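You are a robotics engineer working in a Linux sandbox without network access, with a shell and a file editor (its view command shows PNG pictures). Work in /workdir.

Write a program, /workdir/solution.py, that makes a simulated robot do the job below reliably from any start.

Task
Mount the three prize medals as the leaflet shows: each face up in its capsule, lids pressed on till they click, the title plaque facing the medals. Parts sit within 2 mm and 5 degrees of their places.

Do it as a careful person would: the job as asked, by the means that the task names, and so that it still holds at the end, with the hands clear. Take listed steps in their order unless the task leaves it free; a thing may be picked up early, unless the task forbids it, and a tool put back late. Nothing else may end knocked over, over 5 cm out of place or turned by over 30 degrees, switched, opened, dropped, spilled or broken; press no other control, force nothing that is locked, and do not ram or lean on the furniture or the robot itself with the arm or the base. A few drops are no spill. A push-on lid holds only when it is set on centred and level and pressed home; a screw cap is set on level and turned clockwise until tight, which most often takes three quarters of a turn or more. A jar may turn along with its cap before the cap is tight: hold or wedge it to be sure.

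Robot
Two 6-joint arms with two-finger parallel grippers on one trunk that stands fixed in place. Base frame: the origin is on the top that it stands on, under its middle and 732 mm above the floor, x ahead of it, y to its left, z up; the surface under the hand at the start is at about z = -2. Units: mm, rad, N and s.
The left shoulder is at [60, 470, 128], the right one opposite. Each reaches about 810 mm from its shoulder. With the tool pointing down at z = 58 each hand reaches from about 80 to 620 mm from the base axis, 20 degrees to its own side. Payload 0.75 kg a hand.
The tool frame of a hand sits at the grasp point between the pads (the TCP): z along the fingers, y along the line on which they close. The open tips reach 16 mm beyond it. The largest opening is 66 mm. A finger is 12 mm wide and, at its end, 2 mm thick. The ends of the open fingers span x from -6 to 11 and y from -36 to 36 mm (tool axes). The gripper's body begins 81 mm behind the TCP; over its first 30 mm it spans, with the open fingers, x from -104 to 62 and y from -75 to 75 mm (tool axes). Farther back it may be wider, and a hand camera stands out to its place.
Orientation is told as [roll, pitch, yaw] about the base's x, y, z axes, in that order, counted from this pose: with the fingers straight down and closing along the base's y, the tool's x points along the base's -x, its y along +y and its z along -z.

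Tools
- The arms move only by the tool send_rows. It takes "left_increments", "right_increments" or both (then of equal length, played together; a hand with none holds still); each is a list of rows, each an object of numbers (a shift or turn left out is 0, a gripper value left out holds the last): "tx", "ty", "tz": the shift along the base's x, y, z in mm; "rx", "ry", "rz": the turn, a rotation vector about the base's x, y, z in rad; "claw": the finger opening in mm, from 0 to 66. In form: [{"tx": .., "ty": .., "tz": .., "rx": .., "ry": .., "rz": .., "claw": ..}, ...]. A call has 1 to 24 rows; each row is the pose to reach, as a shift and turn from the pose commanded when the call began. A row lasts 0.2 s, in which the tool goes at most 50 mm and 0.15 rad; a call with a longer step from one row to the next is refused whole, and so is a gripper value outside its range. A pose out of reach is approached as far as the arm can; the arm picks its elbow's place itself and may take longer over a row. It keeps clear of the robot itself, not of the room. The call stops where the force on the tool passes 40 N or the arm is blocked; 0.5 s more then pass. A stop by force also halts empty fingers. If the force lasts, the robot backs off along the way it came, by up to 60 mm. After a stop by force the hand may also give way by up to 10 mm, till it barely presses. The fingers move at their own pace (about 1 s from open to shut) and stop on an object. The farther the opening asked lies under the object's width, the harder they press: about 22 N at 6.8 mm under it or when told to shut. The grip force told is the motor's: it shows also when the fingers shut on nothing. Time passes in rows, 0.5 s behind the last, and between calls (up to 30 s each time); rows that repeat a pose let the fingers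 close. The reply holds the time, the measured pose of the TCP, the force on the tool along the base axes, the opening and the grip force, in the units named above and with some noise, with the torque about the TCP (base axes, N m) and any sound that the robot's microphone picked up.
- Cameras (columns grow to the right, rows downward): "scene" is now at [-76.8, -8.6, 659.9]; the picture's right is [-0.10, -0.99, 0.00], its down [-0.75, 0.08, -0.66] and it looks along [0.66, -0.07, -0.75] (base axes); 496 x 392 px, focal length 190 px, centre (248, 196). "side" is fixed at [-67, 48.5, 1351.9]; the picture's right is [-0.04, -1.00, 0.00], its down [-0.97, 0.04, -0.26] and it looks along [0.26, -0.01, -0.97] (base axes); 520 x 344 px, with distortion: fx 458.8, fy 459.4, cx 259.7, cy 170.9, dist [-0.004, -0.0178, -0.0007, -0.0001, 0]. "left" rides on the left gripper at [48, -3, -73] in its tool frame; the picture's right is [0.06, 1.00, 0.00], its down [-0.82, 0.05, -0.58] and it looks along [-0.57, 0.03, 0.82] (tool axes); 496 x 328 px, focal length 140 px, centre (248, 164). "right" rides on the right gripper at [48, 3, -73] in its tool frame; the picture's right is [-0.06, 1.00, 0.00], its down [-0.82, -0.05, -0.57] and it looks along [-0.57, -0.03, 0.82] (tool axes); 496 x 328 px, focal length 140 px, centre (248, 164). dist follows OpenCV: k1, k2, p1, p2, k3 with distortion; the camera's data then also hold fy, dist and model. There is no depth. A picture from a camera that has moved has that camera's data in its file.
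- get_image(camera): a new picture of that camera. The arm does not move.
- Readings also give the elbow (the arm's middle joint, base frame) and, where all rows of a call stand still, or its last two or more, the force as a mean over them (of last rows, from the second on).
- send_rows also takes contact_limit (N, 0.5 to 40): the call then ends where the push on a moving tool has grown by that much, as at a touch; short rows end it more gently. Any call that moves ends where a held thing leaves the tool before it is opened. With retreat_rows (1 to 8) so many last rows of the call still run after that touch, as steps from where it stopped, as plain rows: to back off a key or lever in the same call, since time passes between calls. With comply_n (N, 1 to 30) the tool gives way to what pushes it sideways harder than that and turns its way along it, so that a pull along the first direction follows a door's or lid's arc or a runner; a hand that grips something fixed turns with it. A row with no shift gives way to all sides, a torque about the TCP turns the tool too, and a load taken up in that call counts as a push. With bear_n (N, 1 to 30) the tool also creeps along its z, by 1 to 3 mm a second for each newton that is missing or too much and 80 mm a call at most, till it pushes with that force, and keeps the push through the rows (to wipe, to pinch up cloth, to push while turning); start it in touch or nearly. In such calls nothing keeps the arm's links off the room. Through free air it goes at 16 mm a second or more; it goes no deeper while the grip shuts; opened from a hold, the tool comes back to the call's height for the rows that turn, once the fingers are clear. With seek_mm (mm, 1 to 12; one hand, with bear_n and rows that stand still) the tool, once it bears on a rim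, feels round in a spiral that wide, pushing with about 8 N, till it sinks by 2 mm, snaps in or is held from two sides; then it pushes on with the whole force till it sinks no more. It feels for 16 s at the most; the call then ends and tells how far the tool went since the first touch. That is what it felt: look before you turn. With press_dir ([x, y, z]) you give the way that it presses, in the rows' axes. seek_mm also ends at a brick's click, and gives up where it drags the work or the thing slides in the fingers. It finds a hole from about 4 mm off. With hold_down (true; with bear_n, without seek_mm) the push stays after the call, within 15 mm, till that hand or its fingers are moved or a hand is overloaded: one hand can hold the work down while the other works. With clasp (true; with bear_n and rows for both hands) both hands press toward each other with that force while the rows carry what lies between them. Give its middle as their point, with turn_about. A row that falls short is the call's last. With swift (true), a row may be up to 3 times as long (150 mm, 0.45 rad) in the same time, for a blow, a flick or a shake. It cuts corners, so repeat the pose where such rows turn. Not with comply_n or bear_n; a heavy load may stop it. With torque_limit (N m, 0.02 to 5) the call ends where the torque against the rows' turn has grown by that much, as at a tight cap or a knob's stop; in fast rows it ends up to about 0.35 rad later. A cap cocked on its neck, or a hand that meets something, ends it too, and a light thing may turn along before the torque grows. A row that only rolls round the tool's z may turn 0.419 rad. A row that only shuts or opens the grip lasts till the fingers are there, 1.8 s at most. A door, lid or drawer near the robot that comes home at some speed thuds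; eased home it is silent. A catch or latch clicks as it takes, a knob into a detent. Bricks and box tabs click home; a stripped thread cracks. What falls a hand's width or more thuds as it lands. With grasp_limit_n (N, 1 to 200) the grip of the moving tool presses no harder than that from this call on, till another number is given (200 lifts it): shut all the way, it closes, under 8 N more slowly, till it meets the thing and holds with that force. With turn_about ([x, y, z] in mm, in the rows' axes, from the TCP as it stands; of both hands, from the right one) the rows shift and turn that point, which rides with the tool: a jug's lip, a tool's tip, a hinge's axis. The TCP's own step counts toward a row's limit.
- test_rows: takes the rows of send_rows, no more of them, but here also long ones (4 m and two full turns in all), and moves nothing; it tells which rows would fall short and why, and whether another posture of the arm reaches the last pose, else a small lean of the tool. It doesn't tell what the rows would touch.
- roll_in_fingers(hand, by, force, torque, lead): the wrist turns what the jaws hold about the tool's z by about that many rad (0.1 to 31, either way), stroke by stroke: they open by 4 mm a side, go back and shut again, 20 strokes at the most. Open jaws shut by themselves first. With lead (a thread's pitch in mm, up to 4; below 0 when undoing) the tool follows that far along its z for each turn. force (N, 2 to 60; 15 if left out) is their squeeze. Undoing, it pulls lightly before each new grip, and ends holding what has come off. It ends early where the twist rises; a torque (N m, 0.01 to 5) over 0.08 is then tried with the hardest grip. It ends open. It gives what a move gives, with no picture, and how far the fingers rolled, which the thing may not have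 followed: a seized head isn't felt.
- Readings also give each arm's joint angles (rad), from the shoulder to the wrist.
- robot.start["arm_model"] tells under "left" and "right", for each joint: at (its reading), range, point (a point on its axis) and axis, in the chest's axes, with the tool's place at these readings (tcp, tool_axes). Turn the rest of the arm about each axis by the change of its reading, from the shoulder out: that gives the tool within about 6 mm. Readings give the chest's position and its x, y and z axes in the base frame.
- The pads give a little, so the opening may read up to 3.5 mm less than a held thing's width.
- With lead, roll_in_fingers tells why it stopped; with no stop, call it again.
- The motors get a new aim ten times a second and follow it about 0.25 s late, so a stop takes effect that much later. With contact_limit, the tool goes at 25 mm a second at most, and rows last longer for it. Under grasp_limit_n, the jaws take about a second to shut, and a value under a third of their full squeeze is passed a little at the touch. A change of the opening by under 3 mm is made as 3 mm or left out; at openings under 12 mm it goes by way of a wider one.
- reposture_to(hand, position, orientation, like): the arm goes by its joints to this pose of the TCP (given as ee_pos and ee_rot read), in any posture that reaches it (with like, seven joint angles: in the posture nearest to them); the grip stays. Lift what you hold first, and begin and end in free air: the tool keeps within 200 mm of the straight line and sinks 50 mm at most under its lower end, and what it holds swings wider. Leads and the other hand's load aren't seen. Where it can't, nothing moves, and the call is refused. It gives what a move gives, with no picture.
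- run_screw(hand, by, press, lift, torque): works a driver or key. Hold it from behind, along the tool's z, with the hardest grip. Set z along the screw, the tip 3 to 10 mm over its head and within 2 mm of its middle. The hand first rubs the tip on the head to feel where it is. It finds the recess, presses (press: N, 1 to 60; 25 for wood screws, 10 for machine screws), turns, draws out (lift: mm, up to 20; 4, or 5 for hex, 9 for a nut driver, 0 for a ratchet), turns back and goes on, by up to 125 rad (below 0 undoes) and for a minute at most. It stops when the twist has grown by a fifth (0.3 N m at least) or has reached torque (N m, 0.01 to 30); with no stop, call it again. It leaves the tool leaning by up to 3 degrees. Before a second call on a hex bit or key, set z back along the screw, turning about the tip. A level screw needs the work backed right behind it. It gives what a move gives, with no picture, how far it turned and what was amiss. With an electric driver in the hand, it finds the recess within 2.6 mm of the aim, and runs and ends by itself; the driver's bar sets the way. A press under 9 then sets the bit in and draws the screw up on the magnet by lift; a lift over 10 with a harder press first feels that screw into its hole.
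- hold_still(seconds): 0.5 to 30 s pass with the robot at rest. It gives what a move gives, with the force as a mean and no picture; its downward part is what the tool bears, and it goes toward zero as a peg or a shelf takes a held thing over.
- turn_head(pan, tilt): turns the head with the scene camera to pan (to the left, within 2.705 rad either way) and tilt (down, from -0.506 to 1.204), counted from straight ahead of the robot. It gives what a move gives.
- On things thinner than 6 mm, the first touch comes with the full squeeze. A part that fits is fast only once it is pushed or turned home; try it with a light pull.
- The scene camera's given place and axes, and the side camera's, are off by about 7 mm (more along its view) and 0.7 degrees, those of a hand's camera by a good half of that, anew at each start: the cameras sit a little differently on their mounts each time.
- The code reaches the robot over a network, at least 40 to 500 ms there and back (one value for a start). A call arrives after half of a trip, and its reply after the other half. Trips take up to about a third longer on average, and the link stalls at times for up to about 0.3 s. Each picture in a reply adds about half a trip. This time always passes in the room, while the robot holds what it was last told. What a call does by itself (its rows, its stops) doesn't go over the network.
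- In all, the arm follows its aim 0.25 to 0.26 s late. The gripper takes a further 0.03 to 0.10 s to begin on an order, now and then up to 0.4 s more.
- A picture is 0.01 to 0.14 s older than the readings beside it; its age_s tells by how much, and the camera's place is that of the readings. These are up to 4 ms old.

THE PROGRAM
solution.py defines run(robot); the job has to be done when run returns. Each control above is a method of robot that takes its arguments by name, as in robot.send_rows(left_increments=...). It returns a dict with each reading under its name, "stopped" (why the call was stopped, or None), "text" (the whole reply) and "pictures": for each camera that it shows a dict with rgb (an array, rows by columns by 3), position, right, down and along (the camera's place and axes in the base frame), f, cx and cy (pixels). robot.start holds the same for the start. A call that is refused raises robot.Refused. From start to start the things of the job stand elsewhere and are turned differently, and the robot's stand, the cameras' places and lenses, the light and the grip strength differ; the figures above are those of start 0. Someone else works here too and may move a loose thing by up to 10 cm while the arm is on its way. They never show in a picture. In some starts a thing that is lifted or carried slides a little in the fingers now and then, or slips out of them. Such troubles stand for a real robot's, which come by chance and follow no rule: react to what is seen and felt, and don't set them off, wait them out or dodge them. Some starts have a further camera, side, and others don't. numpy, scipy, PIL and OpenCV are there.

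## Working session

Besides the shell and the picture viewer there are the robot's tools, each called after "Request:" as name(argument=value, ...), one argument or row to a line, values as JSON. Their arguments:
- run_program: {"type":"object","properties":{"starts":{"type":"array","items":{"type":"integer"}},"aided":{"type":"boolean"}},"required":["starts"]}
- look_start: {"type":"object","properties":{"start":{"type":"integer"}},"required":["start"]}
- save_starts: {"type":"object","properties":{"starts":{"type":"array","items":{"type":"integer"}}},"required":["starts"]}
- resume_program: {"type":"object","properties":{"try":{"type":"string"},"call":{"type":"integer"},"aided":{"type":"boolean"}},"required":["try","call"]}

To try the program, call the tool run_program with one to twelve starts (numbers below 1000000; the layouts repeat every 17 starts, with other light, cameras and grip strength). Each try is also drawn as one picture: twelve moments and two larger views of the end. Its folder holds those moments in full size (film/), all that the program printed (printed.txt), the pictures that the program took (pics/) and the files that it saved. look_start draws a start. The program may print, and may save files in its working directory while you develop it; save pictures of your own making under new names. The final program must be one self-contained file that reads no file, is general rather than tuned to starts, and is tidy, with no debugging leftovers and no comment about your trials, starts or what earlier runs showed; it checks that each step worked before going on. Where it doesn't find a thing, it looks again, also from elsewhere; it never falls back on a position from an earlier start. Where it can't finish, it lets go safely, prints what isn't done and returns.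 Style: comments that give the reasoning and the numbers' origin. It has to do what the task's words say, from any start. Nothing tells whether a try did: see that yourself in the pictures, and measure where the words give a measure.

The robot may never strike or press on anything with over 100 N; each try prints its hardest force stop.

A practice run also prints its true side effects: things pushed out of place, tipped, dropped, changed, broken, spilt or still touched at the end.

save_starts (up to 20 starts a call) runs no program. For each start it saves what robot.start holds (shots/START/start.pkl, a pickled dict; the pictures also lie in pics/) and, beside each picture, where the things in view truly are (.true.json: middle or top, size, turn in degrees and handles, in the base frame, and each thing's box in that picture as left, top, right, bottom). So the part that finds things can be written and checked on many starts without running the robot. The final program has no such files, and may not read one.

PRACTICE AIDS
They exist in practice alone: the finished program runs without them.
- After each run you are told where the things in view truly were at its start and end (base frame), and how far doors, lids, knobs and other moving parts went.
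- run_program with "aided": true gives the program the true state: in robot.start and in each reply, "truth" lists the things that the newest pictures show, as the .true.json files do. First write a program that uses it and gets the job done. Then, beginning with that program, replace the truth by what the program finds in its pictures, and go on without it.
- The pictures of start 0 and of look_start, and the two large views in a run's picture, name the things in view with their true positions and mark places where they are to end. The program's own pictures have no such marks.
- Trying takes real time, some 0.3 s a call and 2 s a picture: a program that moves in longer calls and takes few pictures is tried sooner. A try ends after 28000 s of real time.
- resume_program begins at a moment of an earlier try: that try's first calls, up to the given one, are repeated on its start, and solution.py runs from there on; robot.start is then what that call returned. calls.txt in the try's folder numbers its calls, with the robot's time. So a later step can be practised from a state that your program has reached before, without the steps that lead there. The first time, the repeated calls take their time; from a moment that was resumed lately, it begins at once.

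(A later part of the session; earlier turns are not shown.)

Request:
run_program(
  starts=[180,181,182,183,184,185],
  aided=true,
)

```text
start 180: the program ran to its end; ended at 1691 s after 1067 calls; force stops 0; side effects: none; picture: runs/032_start180/film.png
truly, at the start (base frame, mm): small capsule cup middle [249.0, 387.0, 22.0], turned 82.0 degrees; bronze prize medal middle [372.0, 84.0, 25.0], turned -88.0 degrees; large capsule cup middle [211.0, 243.0, 22.0], turned 112.0 degrees; gold prize medal middle [376.0, -6.0, 25.0], turned -88.0 degrees; medium capsule cup middle [322.0, 411.0, 15.0], turned -175.0 degrees; silver prize medal middle [369.0, 179.0, 25.0], turned -88.0 degrees; title plaque middle [387.0, 300.0, 29.0], turned -88.0 degrees; small capsule lid middle [367.0, -105.0, 18.0], turned -51.0 degrees; large capsule lid middle [242.0, -220.0, 18.0], turned -170.0 degrees; medium capsule lid middle [185.0, -103.0, 16.0], turned 69.0 degrees; numbering press knob middle [315.0, -493.0, 74.0], turned to -0.0 degrees (shut 0.0, open 18.0); numbering press middle [319.0, -493.0, 42.0], turned -88.0 degrees; postcard bundle middle [617.0, -497.0, 54.0], turned -107.0 degrees; postcard bundle middle [606.0, -487.0, 32.0], turned -81.0 degrees; postage printer print key middle [573.0, -273.0, 130.0], slid to -0.0 (shut 0.0, open 3.0); postcard bundle middle [611.0, -492.0, 10.0], turned -98.0 degrees
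truly, at the end (base frame, mm): small capsule cup middle [249.0, 155.0, 38.0], turned -12.0 degrees; bronze prize medal middle [249.0, 156.0, 43.0], turned -87.0 degrees; large capsule cup middle [251.0, 80.0, 38.0], turned 115.0 degrees; gold prize medal middle [251.0, 80.0, 43.0], turned -88.0 degrees; medium capsule cup middle [255.0, 2.0, 38.0], turned 75.0 degrees; silver prize medal middle [255.0, 3.0, 43.0], turned -89.0 degrees; title plaque middle [327.0, 155.0, 15.0], turned -87.0 degrees; small capsule lid middle [249.0, 155.0, 45.0], turned -54.0 degrees; large capsule lid middle [251.0, 80.0, 45.0], turned -174.0 degrees; medium capsule lid middle [255.0, 2.0, 45.0], turned 44.0 degrees; numbering press knob middle [315.0, -493.0, 74.0], turned to -0.0 degrees (shut 0.0, open 18.0); numbering press middle [319.0, -493.0, 42.0], turned -88.0 degrees; library seal press lever middle [249.0, 655.0, 132.0], turned to -0.0 degrees (shut 0.0, open 26.0); library seal press seal die middle [276.0, 656.0, 58.0], slid to -0.0 (shut 0.0, open 16.0); sleeve heat sealer bar middle [568.0, 437.0, 96.0], turned to -0.0 degrees (shut 0.0, open 24.0); library seal press middle [276.0, 656.0, 49.0], turned -88.0 degrees
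truly, parts that move: numbering press knob turns from 0 (shut) to 18 (open) degrees: -0 at the start, -0 to -0 on the way, -0 at the end; postage printer print key slides from 0 (shut) to 3 (open) mm: -0 at the start, -0 to -0 on the way, -0 at the end; library seal press lever turns from 0 (shut) to 26 (open) degrees: -0 at the start, -0 to -0 on the way, -0 at the end; library seal press seal die slides from 0 (shut) to 16 (open) mm: -0 at the start, -0 to -0 on the way, -0 at the end; sleeve heat sealer bar turns from 0 (shut) to 24 (open) degrees: -0 at the start, -0 to -0 on the way, -0 at the end; desk right top drawer slides from 0 (shut) to 360 (open) mm: 0 at the start, 0 to 0 on the way, 0 at the end
title plaque: it is not to be found
Not done: title plaque

start 181: the program ran to its end; ended at 882 s after 596 calls; force stops 0; side effects: none; picture: runs/032_start181/film.png
truly, at the start (base frame, mm): small capsule cup middle [223.0, 310.0, 21.0], turned 29.0 degrees; bronze prize medal middle [376.0, -9.0, 24.0], turned -96.0 degrees; large capsule cup middle [269.0, 226.0, 21.0], turned -37.0 degrees; gold prize medal middle [367.0, -98.0, 24.0], turned -96.0 degrees; medium capsule cup middle [381.0, 292.0, 21.0], turned 25.0 degrees; silver prize medal middle [385.0, 86.0, 24.0], turned -96.0 degrees; title plaque middle [420.0, 203.0, 28.0], turned -96.0 degrees; small capsule lid middle [360.0, -231.0, 17.0], turned 71.0 degrees; large capsule lid middle [141.0, -258.0, 11.0], turned -126.0 degrees; medium capsule lid middle [224.0, -167.0, 17.0], turned -96.0 degrees; medal stand middle [266.0, 2.0, 25.0], turned -96.0 degrees; medal board middle [311.0, -2.0, 10.0], turned -96.0 degrees; library seal press lever middle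 [332.0, 574.0, 131.0], turned to -0.0 degrees (shut 0.0, open 26.0); medal leaflet middle [550.0, -55.0, 131.0], turned -96.0 degrees; library seal press seal die middle [359.0, 571.0, 57.0], slid to -0.0 (shut 0.0, open 16.0); library seal press middle [359.0, 571.0, 48.0], turned -96.0 degrees
truly, at the end (base frame, mm): small capsule cup middle [264.0, 79.0, 37.0], turned 47.0 degrees; bronze prize medal middle [264.0, 79.0, 42.0], turned -95.0 degrees; large capsule cup middle [255.0, 3.0, 37.0], turned -53.0 degrees; gold prize medal middle [256.0, 2.0, 42.0], turned -97.0 degrees; medium capsule cup middle [248.0, -75.0, 37.0], turned -11.0 degrees; silver prize medal middle [385.0, 86.0, 24.0], turned -96.0 degrees; title plaque middle [305.0, -1.0, 44.0], turned -96.0 degrees; small capsule lid middle [264.0, 79.0, 43.0], turned 151.0 degrees; large capsule lid middle [255.0, 3.0, 43.0], turned -147.0 degrees; medium capsule lid middle [225.0, -167.0, 17.0], turned -96.0 degrees; library seal press lever middle [332.0, 574.0, 131.0], turned to -0.0 degrees (shut 0.0, open 26.0); numbering press knob middle [239.0, -573.0, 73.0], turned to -0.0 degrees (shut 0.0, open 18.0); library seal press seal die middle [359.0, 571.0, 57.0], slid to -0.0 (shut 0.0, open 16.0); postage printer print key middle [525.0, -390.0, 128.0], slid to -0.0 (shut 0.0, open 3.0); numbering press middle [243.0, -573.0, 41.0], turned -96.0 degrees; library seal press middle [359.0, 571.0, 48.0], turned -96.0 degrees
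truly, parts that move: library seal press lever turns from 0 (shut) to 26 (open) degrees: -0 at the start, -0 to -0 on the way, -0 at the end; library seal press seal die slides from 0 (shut) to 16 (open) mm: -0 at the start, -0 to -0 on the way, -0 at the end; numbering press knob turns from 0 (shut) to 18 (open) degrees: -0 at the start, -0 to -0 on the way, -0 at the end; postage printer print key slides from 0 (shut) to 3 (open) mm: -0 at the start, -0 to -0 on the way, -0 at the end; sleeve heat sealer bar turns from 0 (shut) to 24 (open) degrees: -0 at the start, -0 to -0 on the way, -0 at the end; coin counting bank zero key slides from 0 (shut) to 3 (open) mm: -0 at the start, -0 to -0 on the way, -0 at the end; desk right top drawer slides from 0 (shut) to 360 (open) mm: 0 at the start, 0 to 0 on the way, 0 at the end
medium medal: neither hand can take it
Not done: medium medal, medium lid, medium capsule

start 182: the program ran to its end; ended at 1599 s after 946 calls; force stops 0; side effects: none; picture: runs/032_start182/film.png
truly, at the start (base frame, mm): small capsule cup middle [180.0, 273.0, 8.0], turned 28.0 degrees; bronze prize medal middle [352.0, -71.0, 25.0], turned -95.0 degrees; large capsule cup middle [315.0, 251.0, 19.0], turned -45.0 degrees; gold prize medal middle [345.0, -160.0, 25.0], turned -95.0 degrees; medium capsule cup middle [327.0, 161.0, 22.0], turned -59.0 degrees; silver prize medal middle [360.0, 24.0, 25.0], turned -95.0 degrees; title plaque middle [393.0, 142.0, 29.0], turned -95.0 degrees; small capsule lid middle [324.0, -307.0, 18.0], turned 79.0 degrees; large capsule lid middle [144.0, -329.0, 18.0], turned -40.0 degrees; medium capsule lid middle [239.0, -227.0, 18.0], turned 80.0 degrees; medal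 stand middle [243.0, -61.0, 26.0], turned -95.0 degrees; medal board middle [287.0, -65.0, 11.0], turned -95.0 degrees; medal leaflet middle [563.0, -157.0, 132.0], turned -95.0 degrees; library seal press lever middle [299.0, 511.0, 132.0], turned to -0.0 degrees (shut 0.0, open 26.0); sleeve heat sealer bar middle [590.0, 256.0, 96.0], turned to -0.0 degrees (shut 0.0, open 24.0); library seal press seal die middle [326.0, 509.0, 58.0], slid to -0.0 (shut 0.0, open 16.0)
truly, at the end (base frame, mm): small capsule cup middle [238.0, 15.0, 38.0], turned 63.0 degrees; bronze prize medal middle [238.0, 16.0, 43.0], turned -94.0 degrees; large capsule cup middle [232.0, -61.0, 38.0], turned -114.0 degrees; gold prize medal middle [232.0, -61.0, 43.0], turned -94.0 degrees; medium capsule cup middle [225.0, -138.0, 38.0], turned -80.0 degrees; silver prize medal middle [225.0, -139.0, 43.0], turned -94.0 degrees; title plaque middle [281.0, -64.0, 45.0], turned -95.0 degrees; small capsule lid middle [238.0, 15.0, 44.0], turned 144.0 degrees; large capsule lid middle [232.0, -61.0, 44.0], turned -83.0 degrees; medium capsule lid middle [226.0, -138.0, 51.0], turned -63.0 degrees; library seal press lever middle [299.0, 511.0, 132.0], turned to -0.0 degrees (shut 0.0, open 26.0); library seal press seal die middle [326.0, 509.0, 58.0], slid to -0.0 (shut 0.0, open 16.0); library seal press middle [326.0, 509.0, 49.0], turned -95.0 degrees; postage printer print key middle [507.0, -450.0, 129.0], slid to -0.0 (shut 0.0, open 3.0); numbering press knob middle [224.0, -637.0, 74.0], turned to -0.0 degrees (shut 0.0, open 18.0); postage printer middle [520.0, -451.0, 62.0], turned -95.0 degrees
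truly, parts that move: library seal press lever turns from 0 (shut) to 26 (open) degrees: -0 at the start, -0 to -0 on the way, -0 at the end; sleeve heat sealer bar turns from 0 (shut) to 24 (open) degrees: -0 at the start, -0 to -0 on the way, -0 at the end; library seal press seal die slides from 0 (shut) to 16 (open) mm: -0 at the start, -0 to -0 on the way, -0 at the end; hole punch lever turns from 0 (shut) to 20 (open) degrees: -0 at the start, -0 to -0 on the way, -0 at the end; postage printer print key slides from 0 (shut) to 3 (open) mm: -0 at the start, -0 to -0 on the way, -0 at the end; numbering press knob turns from 0 (shut) to 18 (open) degrees: -0 at the start, -0 to -0 on the way, -0 at the end; desk right top drawer slides from 0 (shut) to 360 (open) mm: 0 at the start, 0 to 0 on the way, 0 at the end; coin counting bank zero key slides from 0 (shut) to 3 (open) mm: -0 at the start, -0 to -0 on the way, -0 at the end
medium lid: it does not click
Not done: medium lid, medium capsule

start 183: the program ran to its end; ended at 1648 s after 1047 calls; force stops 0; side effects: none; picture: runs/032_start183/film.png
truly, at the start (base frame, mm): small capsule cup middle [264.0, 352.0, 20.0], turned 69.0 degrees; bronze prize medal middle [360.0, 43.0, 23.0], turned -93.0 degrees; large capsule cup middle [295.0, 254.0, 20.0], turned 69.0 degrees; gold prize medal middle [356.0, -47.0, 23.0], turned -93.0 degrees; medium capsule cup middle [341.0, 323.0, 20.0], turned 4.0 degrees; silver prize medal middle [365.0, 138.0, 23.0], turned -93.0 degrees; title plaque middle [394.0, 257.0, 27.0], turned -93.0 degrees; small capsule lid middle [291.0, -136.0, 16.0], turned -139.0 degrees; large capsule lid middle [225.0, -246.0, 16.0], turned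 147.0 degrees; medium capsule lid middle [217.0, -122.0, 16.0], turned -93.0 degrees; numbering press knob middle [251.0, -527.0, 72.0], turned to -0.0 degrees (shut 0.0, open 18.0); postage printer print key middle [528.0, -331.0, 127.0], slid to -0.0 (shut 0.0, open 3.0); postcard bundle middle [552.0, -557.0, 52.0], turned -112.0 degrees; postcard bundle middle [542.0, -547.0, 30.0], turned -86.0 degrees; numbering press middle [255.0, -527.0, 40.0], turned -93.0 degrees; postage printer middle [540.0, -331.0, 60.0], turned -93.0 degrees
truly, at the end (base frame, mm): small capsule cup middle [244.0, 126.0, 36.0], turned 9.0 degrees; bronze prize medal middle [244.0, 126.0, 41.0], turned -92.0 degrees; large capsule cup middle [240.0, 50.0, 36.0], turned 47.0 degrees; gold prize medal middle [239.0, 50.0, 41.0], turned -98.0 degrees; medium capsule cup middle [236.0, -28.0, 36.0], turned -43.0 degrees; silver prize medal middle [236.0, -29.0, 41.0], turned -98.0 degrees; title plaque middle [289.0, 48.0, 43.0], turned -93.0 degrees; small capsule lid middle [244.0, 126.0, 42.0], turned -149.0 degrees; large capsule lid middle [222.0, -16.0, 45.0], turned 162.0 degrees; medium capsule lid middle [234.0, -71.0, 32.0], turned -80.0 degrees; numbering press knob middle [251.0, -527.0, 72.0], turned to -0.0 degrees (shut 0.0, open 18.0); library seal press lever middle [288.0, 622.0, 130.0], turned to -0.0 degrees (shut 0.0, open 26.0); numbering press middle [255.0, -527.0, 40.0], turned -93.0 degrees; library seal press seal die middle [315.0, 621.0, 56.0], slid to -0.0 (shut 0.0, open 16.0); postage printer print key middle [528.0, -331.0, 127.0], slid to -0.0 (shut 0.0, open 3.0); library seal press middle [315.0, 621.0, 47.0], turned -93.0 degrees
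truly, parts that move: numbering press knob turns from 0 (shut) to 18 (open) degrees: -0 at the start, -0 to -0 on the way, -0 at the end; postage printer print key slides from 0 (shut) to 3 (open) mm: -0 at the start, -0 to -0 on the way, -0 at the end; library seal press lever turns from 0 (shut) to 26 (open) degrees: -0 at the start, -0 to -0 on the way, -0 at the end; library seal press seal die slides from 0 (shut) to 16 (open) mm: -0 at the start, -0 to -0 on the way, -0 at the end; sleeve heat sealer bar turns from 0 (shut) to 24 (open) degrees: -0 at the start, -0 to -0 on the way, -0 at the end; desk right top drawer slides from 0 (shut) to 360 (open) mm: 0 at the start, 0 to 0 on the way, 0 at the end
large lid: it is not to be found
medium lid: every try has failed
Not done: large lid, medium lid, large capsule, medium capsule

start 184: the program ran to its end; ended at 929 s after 574 calls; force stops 0; side effects: none; picture: runs/032_start184/film.png
truly, at the start (base frame, mm): small capsule cup middle [174.0, 216.0, 14.0], turned 161.0 degrees; bronze prize medal middle [347.0, -70.0, 24.0], turned -97.0 degrees; large capsule cup middle [263.0, 111.0, 21.0], turned 1.0 degrees; gold prize medal middle [336.0, -159.0, 24.0], turned -97.0 degrees; medium capsule cup middle [389.0, 230.0, 21.0], turned -109.0 degrees; silver prize medal middle [358.0, 24.0, 24.0], turned -97.0 degrees; title plaque middle [394.0, 141.0, 28.0], turned -97.0 degrees; small capsule lid middle [289.0, -238.0, 17.0], turned 53.0 degrees; large capsule lid middle [139.0, -255.0, 17.0], turned 18.0 degrees; medium capsule lid middle [279.0, -318.0, 17.0], turned -127.0 degrees; medal board middle [282.0, -63.0, 10.0], turned -97.0 degrees; medal stand middle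 [237.0, -57.0, 25.0], turned -97.0 degrees; medal leaflet middle [556.0, -102.0, 131.0], turned -94.0 degrees; library seal press lever middle [313.0, 513.0, 131.0], turned to -0.0 degrees (shut 0.0, open 26.0); sleeve heat sealer bar middle [595.0, 248.0, 94.0], turned to -0.0 degrees (shut 0.0, open 24.0); library seal press seal die middle [340.0, 510.0, 57.0], slid to -0.0 (shut 0.0, open 16.0)
truly, at the end (base frame, mm): small capsule cup middle [236.0, 20.0, 37.0], turned -138.0 degrees; bronze prize medal middle [236.0, 20.0, 42.0], turned -97.0 degrees; large capsule cup middle [227.0, -57.0, 37.0], turned -20.0 degrees; gold prize medal middle [227.0, -57.0, 42.0], turned -97.0 degrees; medium capsule cup middle [219.0, -134.0, 37.0], turned -175.0 degrees; silver prize medal middle [295.0, -44.0, 28.0], turned -97.0 degrees; title plaque middle [276.0, -61.0, 44.0], turned -97.0 degrees; small capsule lid middle [236.0, 20.0, 43.0], turned 54.0 degrees; large capsule lid middle [227.0, -57.0, 43.0], turned 22.0 degrees; medium capsule lid middle [279.0, -318.0, 17.0], turned -127.0 degrees; library seal press lever middle [313.0, 513.0, 131.0], turned to -0.0 degrees (shut 0.0, open 26.0); library seal press seal die middle [340.0, 510.0, 57.0], slid to -0.0 (shut 0.0, open 16.0); postage printer print key middle [489.0, -454.0, 128.0], slid to -0.0 (shut 0.0, open 3.0); library seal press middle [340.0, 510.0, 48.0], turned -97.0 degrees; numbering press knob middle [201.0, -632.0, 73.0], turned to -0.0 degrees (shut 0.0, open 18.0); postage printer middle [502.0, -456.0, 61.0], turned -97.0 degrees
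truly, parts that move: library seal press lever turns from 0 (shut) to 26 (open) degrees: -0 at the start, -0 to -0 on the way, -0 at the end; sleeve heat sealer bar turns from 0 (shut) to 24 (open) degrees: -0 at the start, -0 to -0 on the way, -0 at the end; library seal press seal die slides from 0 (shut) to 16 (open) mm: -0 at the start, -0 to -0 on the way, -0 at the end; postage printer print key slides from 0 (shut) to 3 (open) mm: -0 at the start, -0 to -0 on the way, -0 at the end; numbering press knob turns from 0 (shut) to 18 (open) degrees: -0 at the start, -0 to -0 on the way, -0 at the end; hole punch lever turns from 0 (shut) to 20 (open) degrees: -0 at the start, -0 to -0 on the way, -0 at the end; desk right top drawer slides from 0 (shut) to 360 (open) mm: 0 at the start, 0 to 0 on the way, 0 at the end
medium medal: neither hand can take it
Not done: medium medal, medium lid, medium capsule

start 185: the program ran to its end; ended at 1457 s after 939 calls; force stops 0; side effects: none; picture: runs/032_start185/film.png
truly, at the start (base frame, mm): small capsule cup middle [399.0, 243.0, 18.0], turned -88.0 degrees; bronze prize medal middle [351.0, -71.0, 25.0], turned -96.0 degrees; large capsule cup middle [280.0, 95.0, 22.0], turned 82.0 degrees; gold prize medal middle [341.0, -161.0, 25.0], turned -96.0 degrees; medium capsule cup middle [322.0, 176.0, 22.0], turned 71.0 degrees; silver prize medal middle [361.0, 23.0, 25.0], turned -96.0 degrees; title plaque middle [398.0, 140.0, 30.0], turned -96.0 degrees; small capsule lid middle [326.0, -251.0, 18.0], turned -71.0 degrees; large capsule lid middle [148.0, -344.0, 18.0], turned 175.0 degrees; medium capsule lid middle [324.0, -365.0, 18.0], turned 56.0 degrees; medal stand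 middle [242.0, -59.0, 27.0], turned -96.0 degrees; medal board middle [286.0, -64.0, 12.0], turned -96.0 degrees; medal leaflet middle [528.0, -125.0, 132.0], turned -95.0 degrees; sleeve heat sealer bar middle [597.0, 248.0, 96.0], turned to -0.0 degrees (shut 0.0, open 24.0); library seal press lever middle [314.0, 512.0, 132.0], turned to -0.0 degrees (shut 0.0, open 26.0); picture postcard middle [687.0, -174.0, 308.0], turned -96.0 degrees
truly, at the end (base frame, mm): small capsule cup middle [240.0, 18.0, 38.0], turned -153.0 degrees; bronze prize medal middle [239.0, 18.0, 44.0], turned -96.0 degrees; large capsule cup middle [231.0, -58.0, 38.0], turned 69.0 degrees; gold prize medal middle [231.0, -59.0, 44.0], turned -97.0 degrees; medium capsule cup middle [223.0, -135.0, 38.0], turned -83.0 degrees; silver prize medal middle [222.0, -135.0, 44.0], turned -96.0 degrees; title plaque middle [280.0, -64.0, 46.0], turned -96.0 degrees; small capsule lid middle [240.0, 18.0, 45.0], turned -37.0 degrees; large capsule lid middle [190.0, -185.0, 30.0], turned -178.0 degrees; medium capsule lid middle [223.0, -135.0, 45.0], turned 19.0 degrees; library seal press lever middle [314.0, 512.0, 132.0], turned to -0.0 degrees (shut 0.0, open 26.0); library seal press seal die middle [341.0, 509.0, 58.0], slid to -0.0 (shut 0.0, open 16.0); postage printer print key middle [495.0, -455.0, 130.0], slid to -0.0 (shut 0.0, open 3.0); library seal press middle [341.0, 509.0, 50.0], turned -96.0 degrees; numbering press knob middle [207.0, -634.0, 75.0], turned to -0.0 degrees (shut 0.0, open 18.0); postage printer middle [508.0, -456.0, 62.0], turned -96.0 degrees
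truly, parts that move: sleeve heat sealer bar turns from 0 (shut) to 24 (open) degrees: -0 at the start, -0 to -0 on the way, -0 at the end; library seal press lever turns from 0 (shut) to 26 (open) degrees: -0 at the start, -0 to -0 on the way, -0 at the end; library seal press seal die slides from 0 (shut) to 16 (open) mm: -0 at the start, -0 to -0 on the way, -0 at the end; postage printer print key slides from 0 (shut) to 3 (open) mm: -0 at the start, -0 to -0 on the way, -0 at the end; numbering press knob turns from 0 (shut) to 18 (open) degrees: -0 at the start, -0 to -0 on the way, -0 at the end; coin counting bank zero key slides from 0 (shut) to 3 (open) mm: -0 at the start, -0 to -0 on the way, -0 at the end; hole punch lever turns from 0 (shut) to 20 (open) degrees: -0 at the start, -0 to -0 on the way, -0 at the end; desk right top drawer slides from 0 (shut) to 360 (open) mm: 30.3 at the start, 30.3 to 30.3 on the way, 30.3 at the end
large lid: it is not to be found
Not done: large lid, large capsule
```

```bash
cd /workdir && ls && wc -l p*.py && cat mk.sh f.sh t_drop.py
```

```text
arm0.py
arm1.py
ba.py
ba2.py
ba3.py
ba4.py
by.py
cal.py
cl.py
dev.py
e.py
ed.py
em.py
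f.sh
fa.py
face_large.npy
face_medium.npy
face_small.npy
faces0.pkl
faces1.pkl
faces2.pkl
faces3.pkl
fb.py
fin.py
fing.pkl
fing.py
id.py
kin.py
mk.sh
mont.py
nt.sh
o1.txt
o2.txt
old
ov.py
p1_geom.py
p2_vision.py
p3_arm.py
p4_job.py
pics
rec.py
res.py
runs
sh.py
shots
solution.py
st.py
st2.py
start0
t.py
t2.py
t3.py
t4.py
t5.py
t6.py
t7.py
t8.py
t9.py
t_drop.py
t_flip.py
t_run.py
tab.pkl
tr.py
v
x1.py
x2.py
x3.py
x4.py
x5.py
x6.py
y1.py
y2.pkl
y2.py
y3.py
y4.py
y5.py
y6.py
y7.py
  123 p1_geom.py
  439 p2_vision.py
  294 p3_arm.py
  790 p4_job.py
 1646 total
cat p1_geom.py p2_vision.py p3_arm.py p4_job.py "$@" rec.py > solution.py
# ./f.sh 020_start5 from to [exclude]
awk -v a=$2 -v b=$3 '$1>=a && $1<=b' runs/$1/notes.txt | grep -vE "free fit|hover|face|!! send|${4:-zzz}" | sed -E "s/\[\(.*//; s/ +/ /g; s/\[ /[/g; s/miss.*//; s/Trouble\('//; s/the arm stopped: stopped in//" | cut -c1-135 | uniq; echo


_carry, _send = Job.carry, Arm.send
_rng = [None]
def _carry2(self, arm, target):
    if _rng[0] is None: _rng[0] = np.random.default_rng(int(abs(self.robot.start['left_ee_pos'][0] * 10 + self.robot.start['right_ee_pos'][1] * 1000)))
    arm.drop = not getattr(arm.part, 'dropped', False) and arm.part.kind != 'capsule'
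    arm.part.dropped = True
    _carry(self, arm, target)
def _send2(self, commands, claw=None, **options):
    if not getattr(self, 'drop', False): return _send(self, commands, claw, **options)
    self.drop = False
    k = int(_rng[0].integers(1, min(len(commands) - 1, 22)))
    rows = self.rows((commands + commands[-1:] * 2)[:k + 2])
    for row in list(rows.values())[0][k:]: row['claw'] = min(66, self.part.width + 10)
    self.read(self.robot.send_rows(**rows))
    self.read(self.robot.send_rows(**{self.side + '_increments': [{'tz': 0.0}]}))
    self.command = None
    raise Trouble('TEST left the tool row %d of %d' % (k, len(commands)))
Job.carry, Arm.send = _carry2, _send2
```

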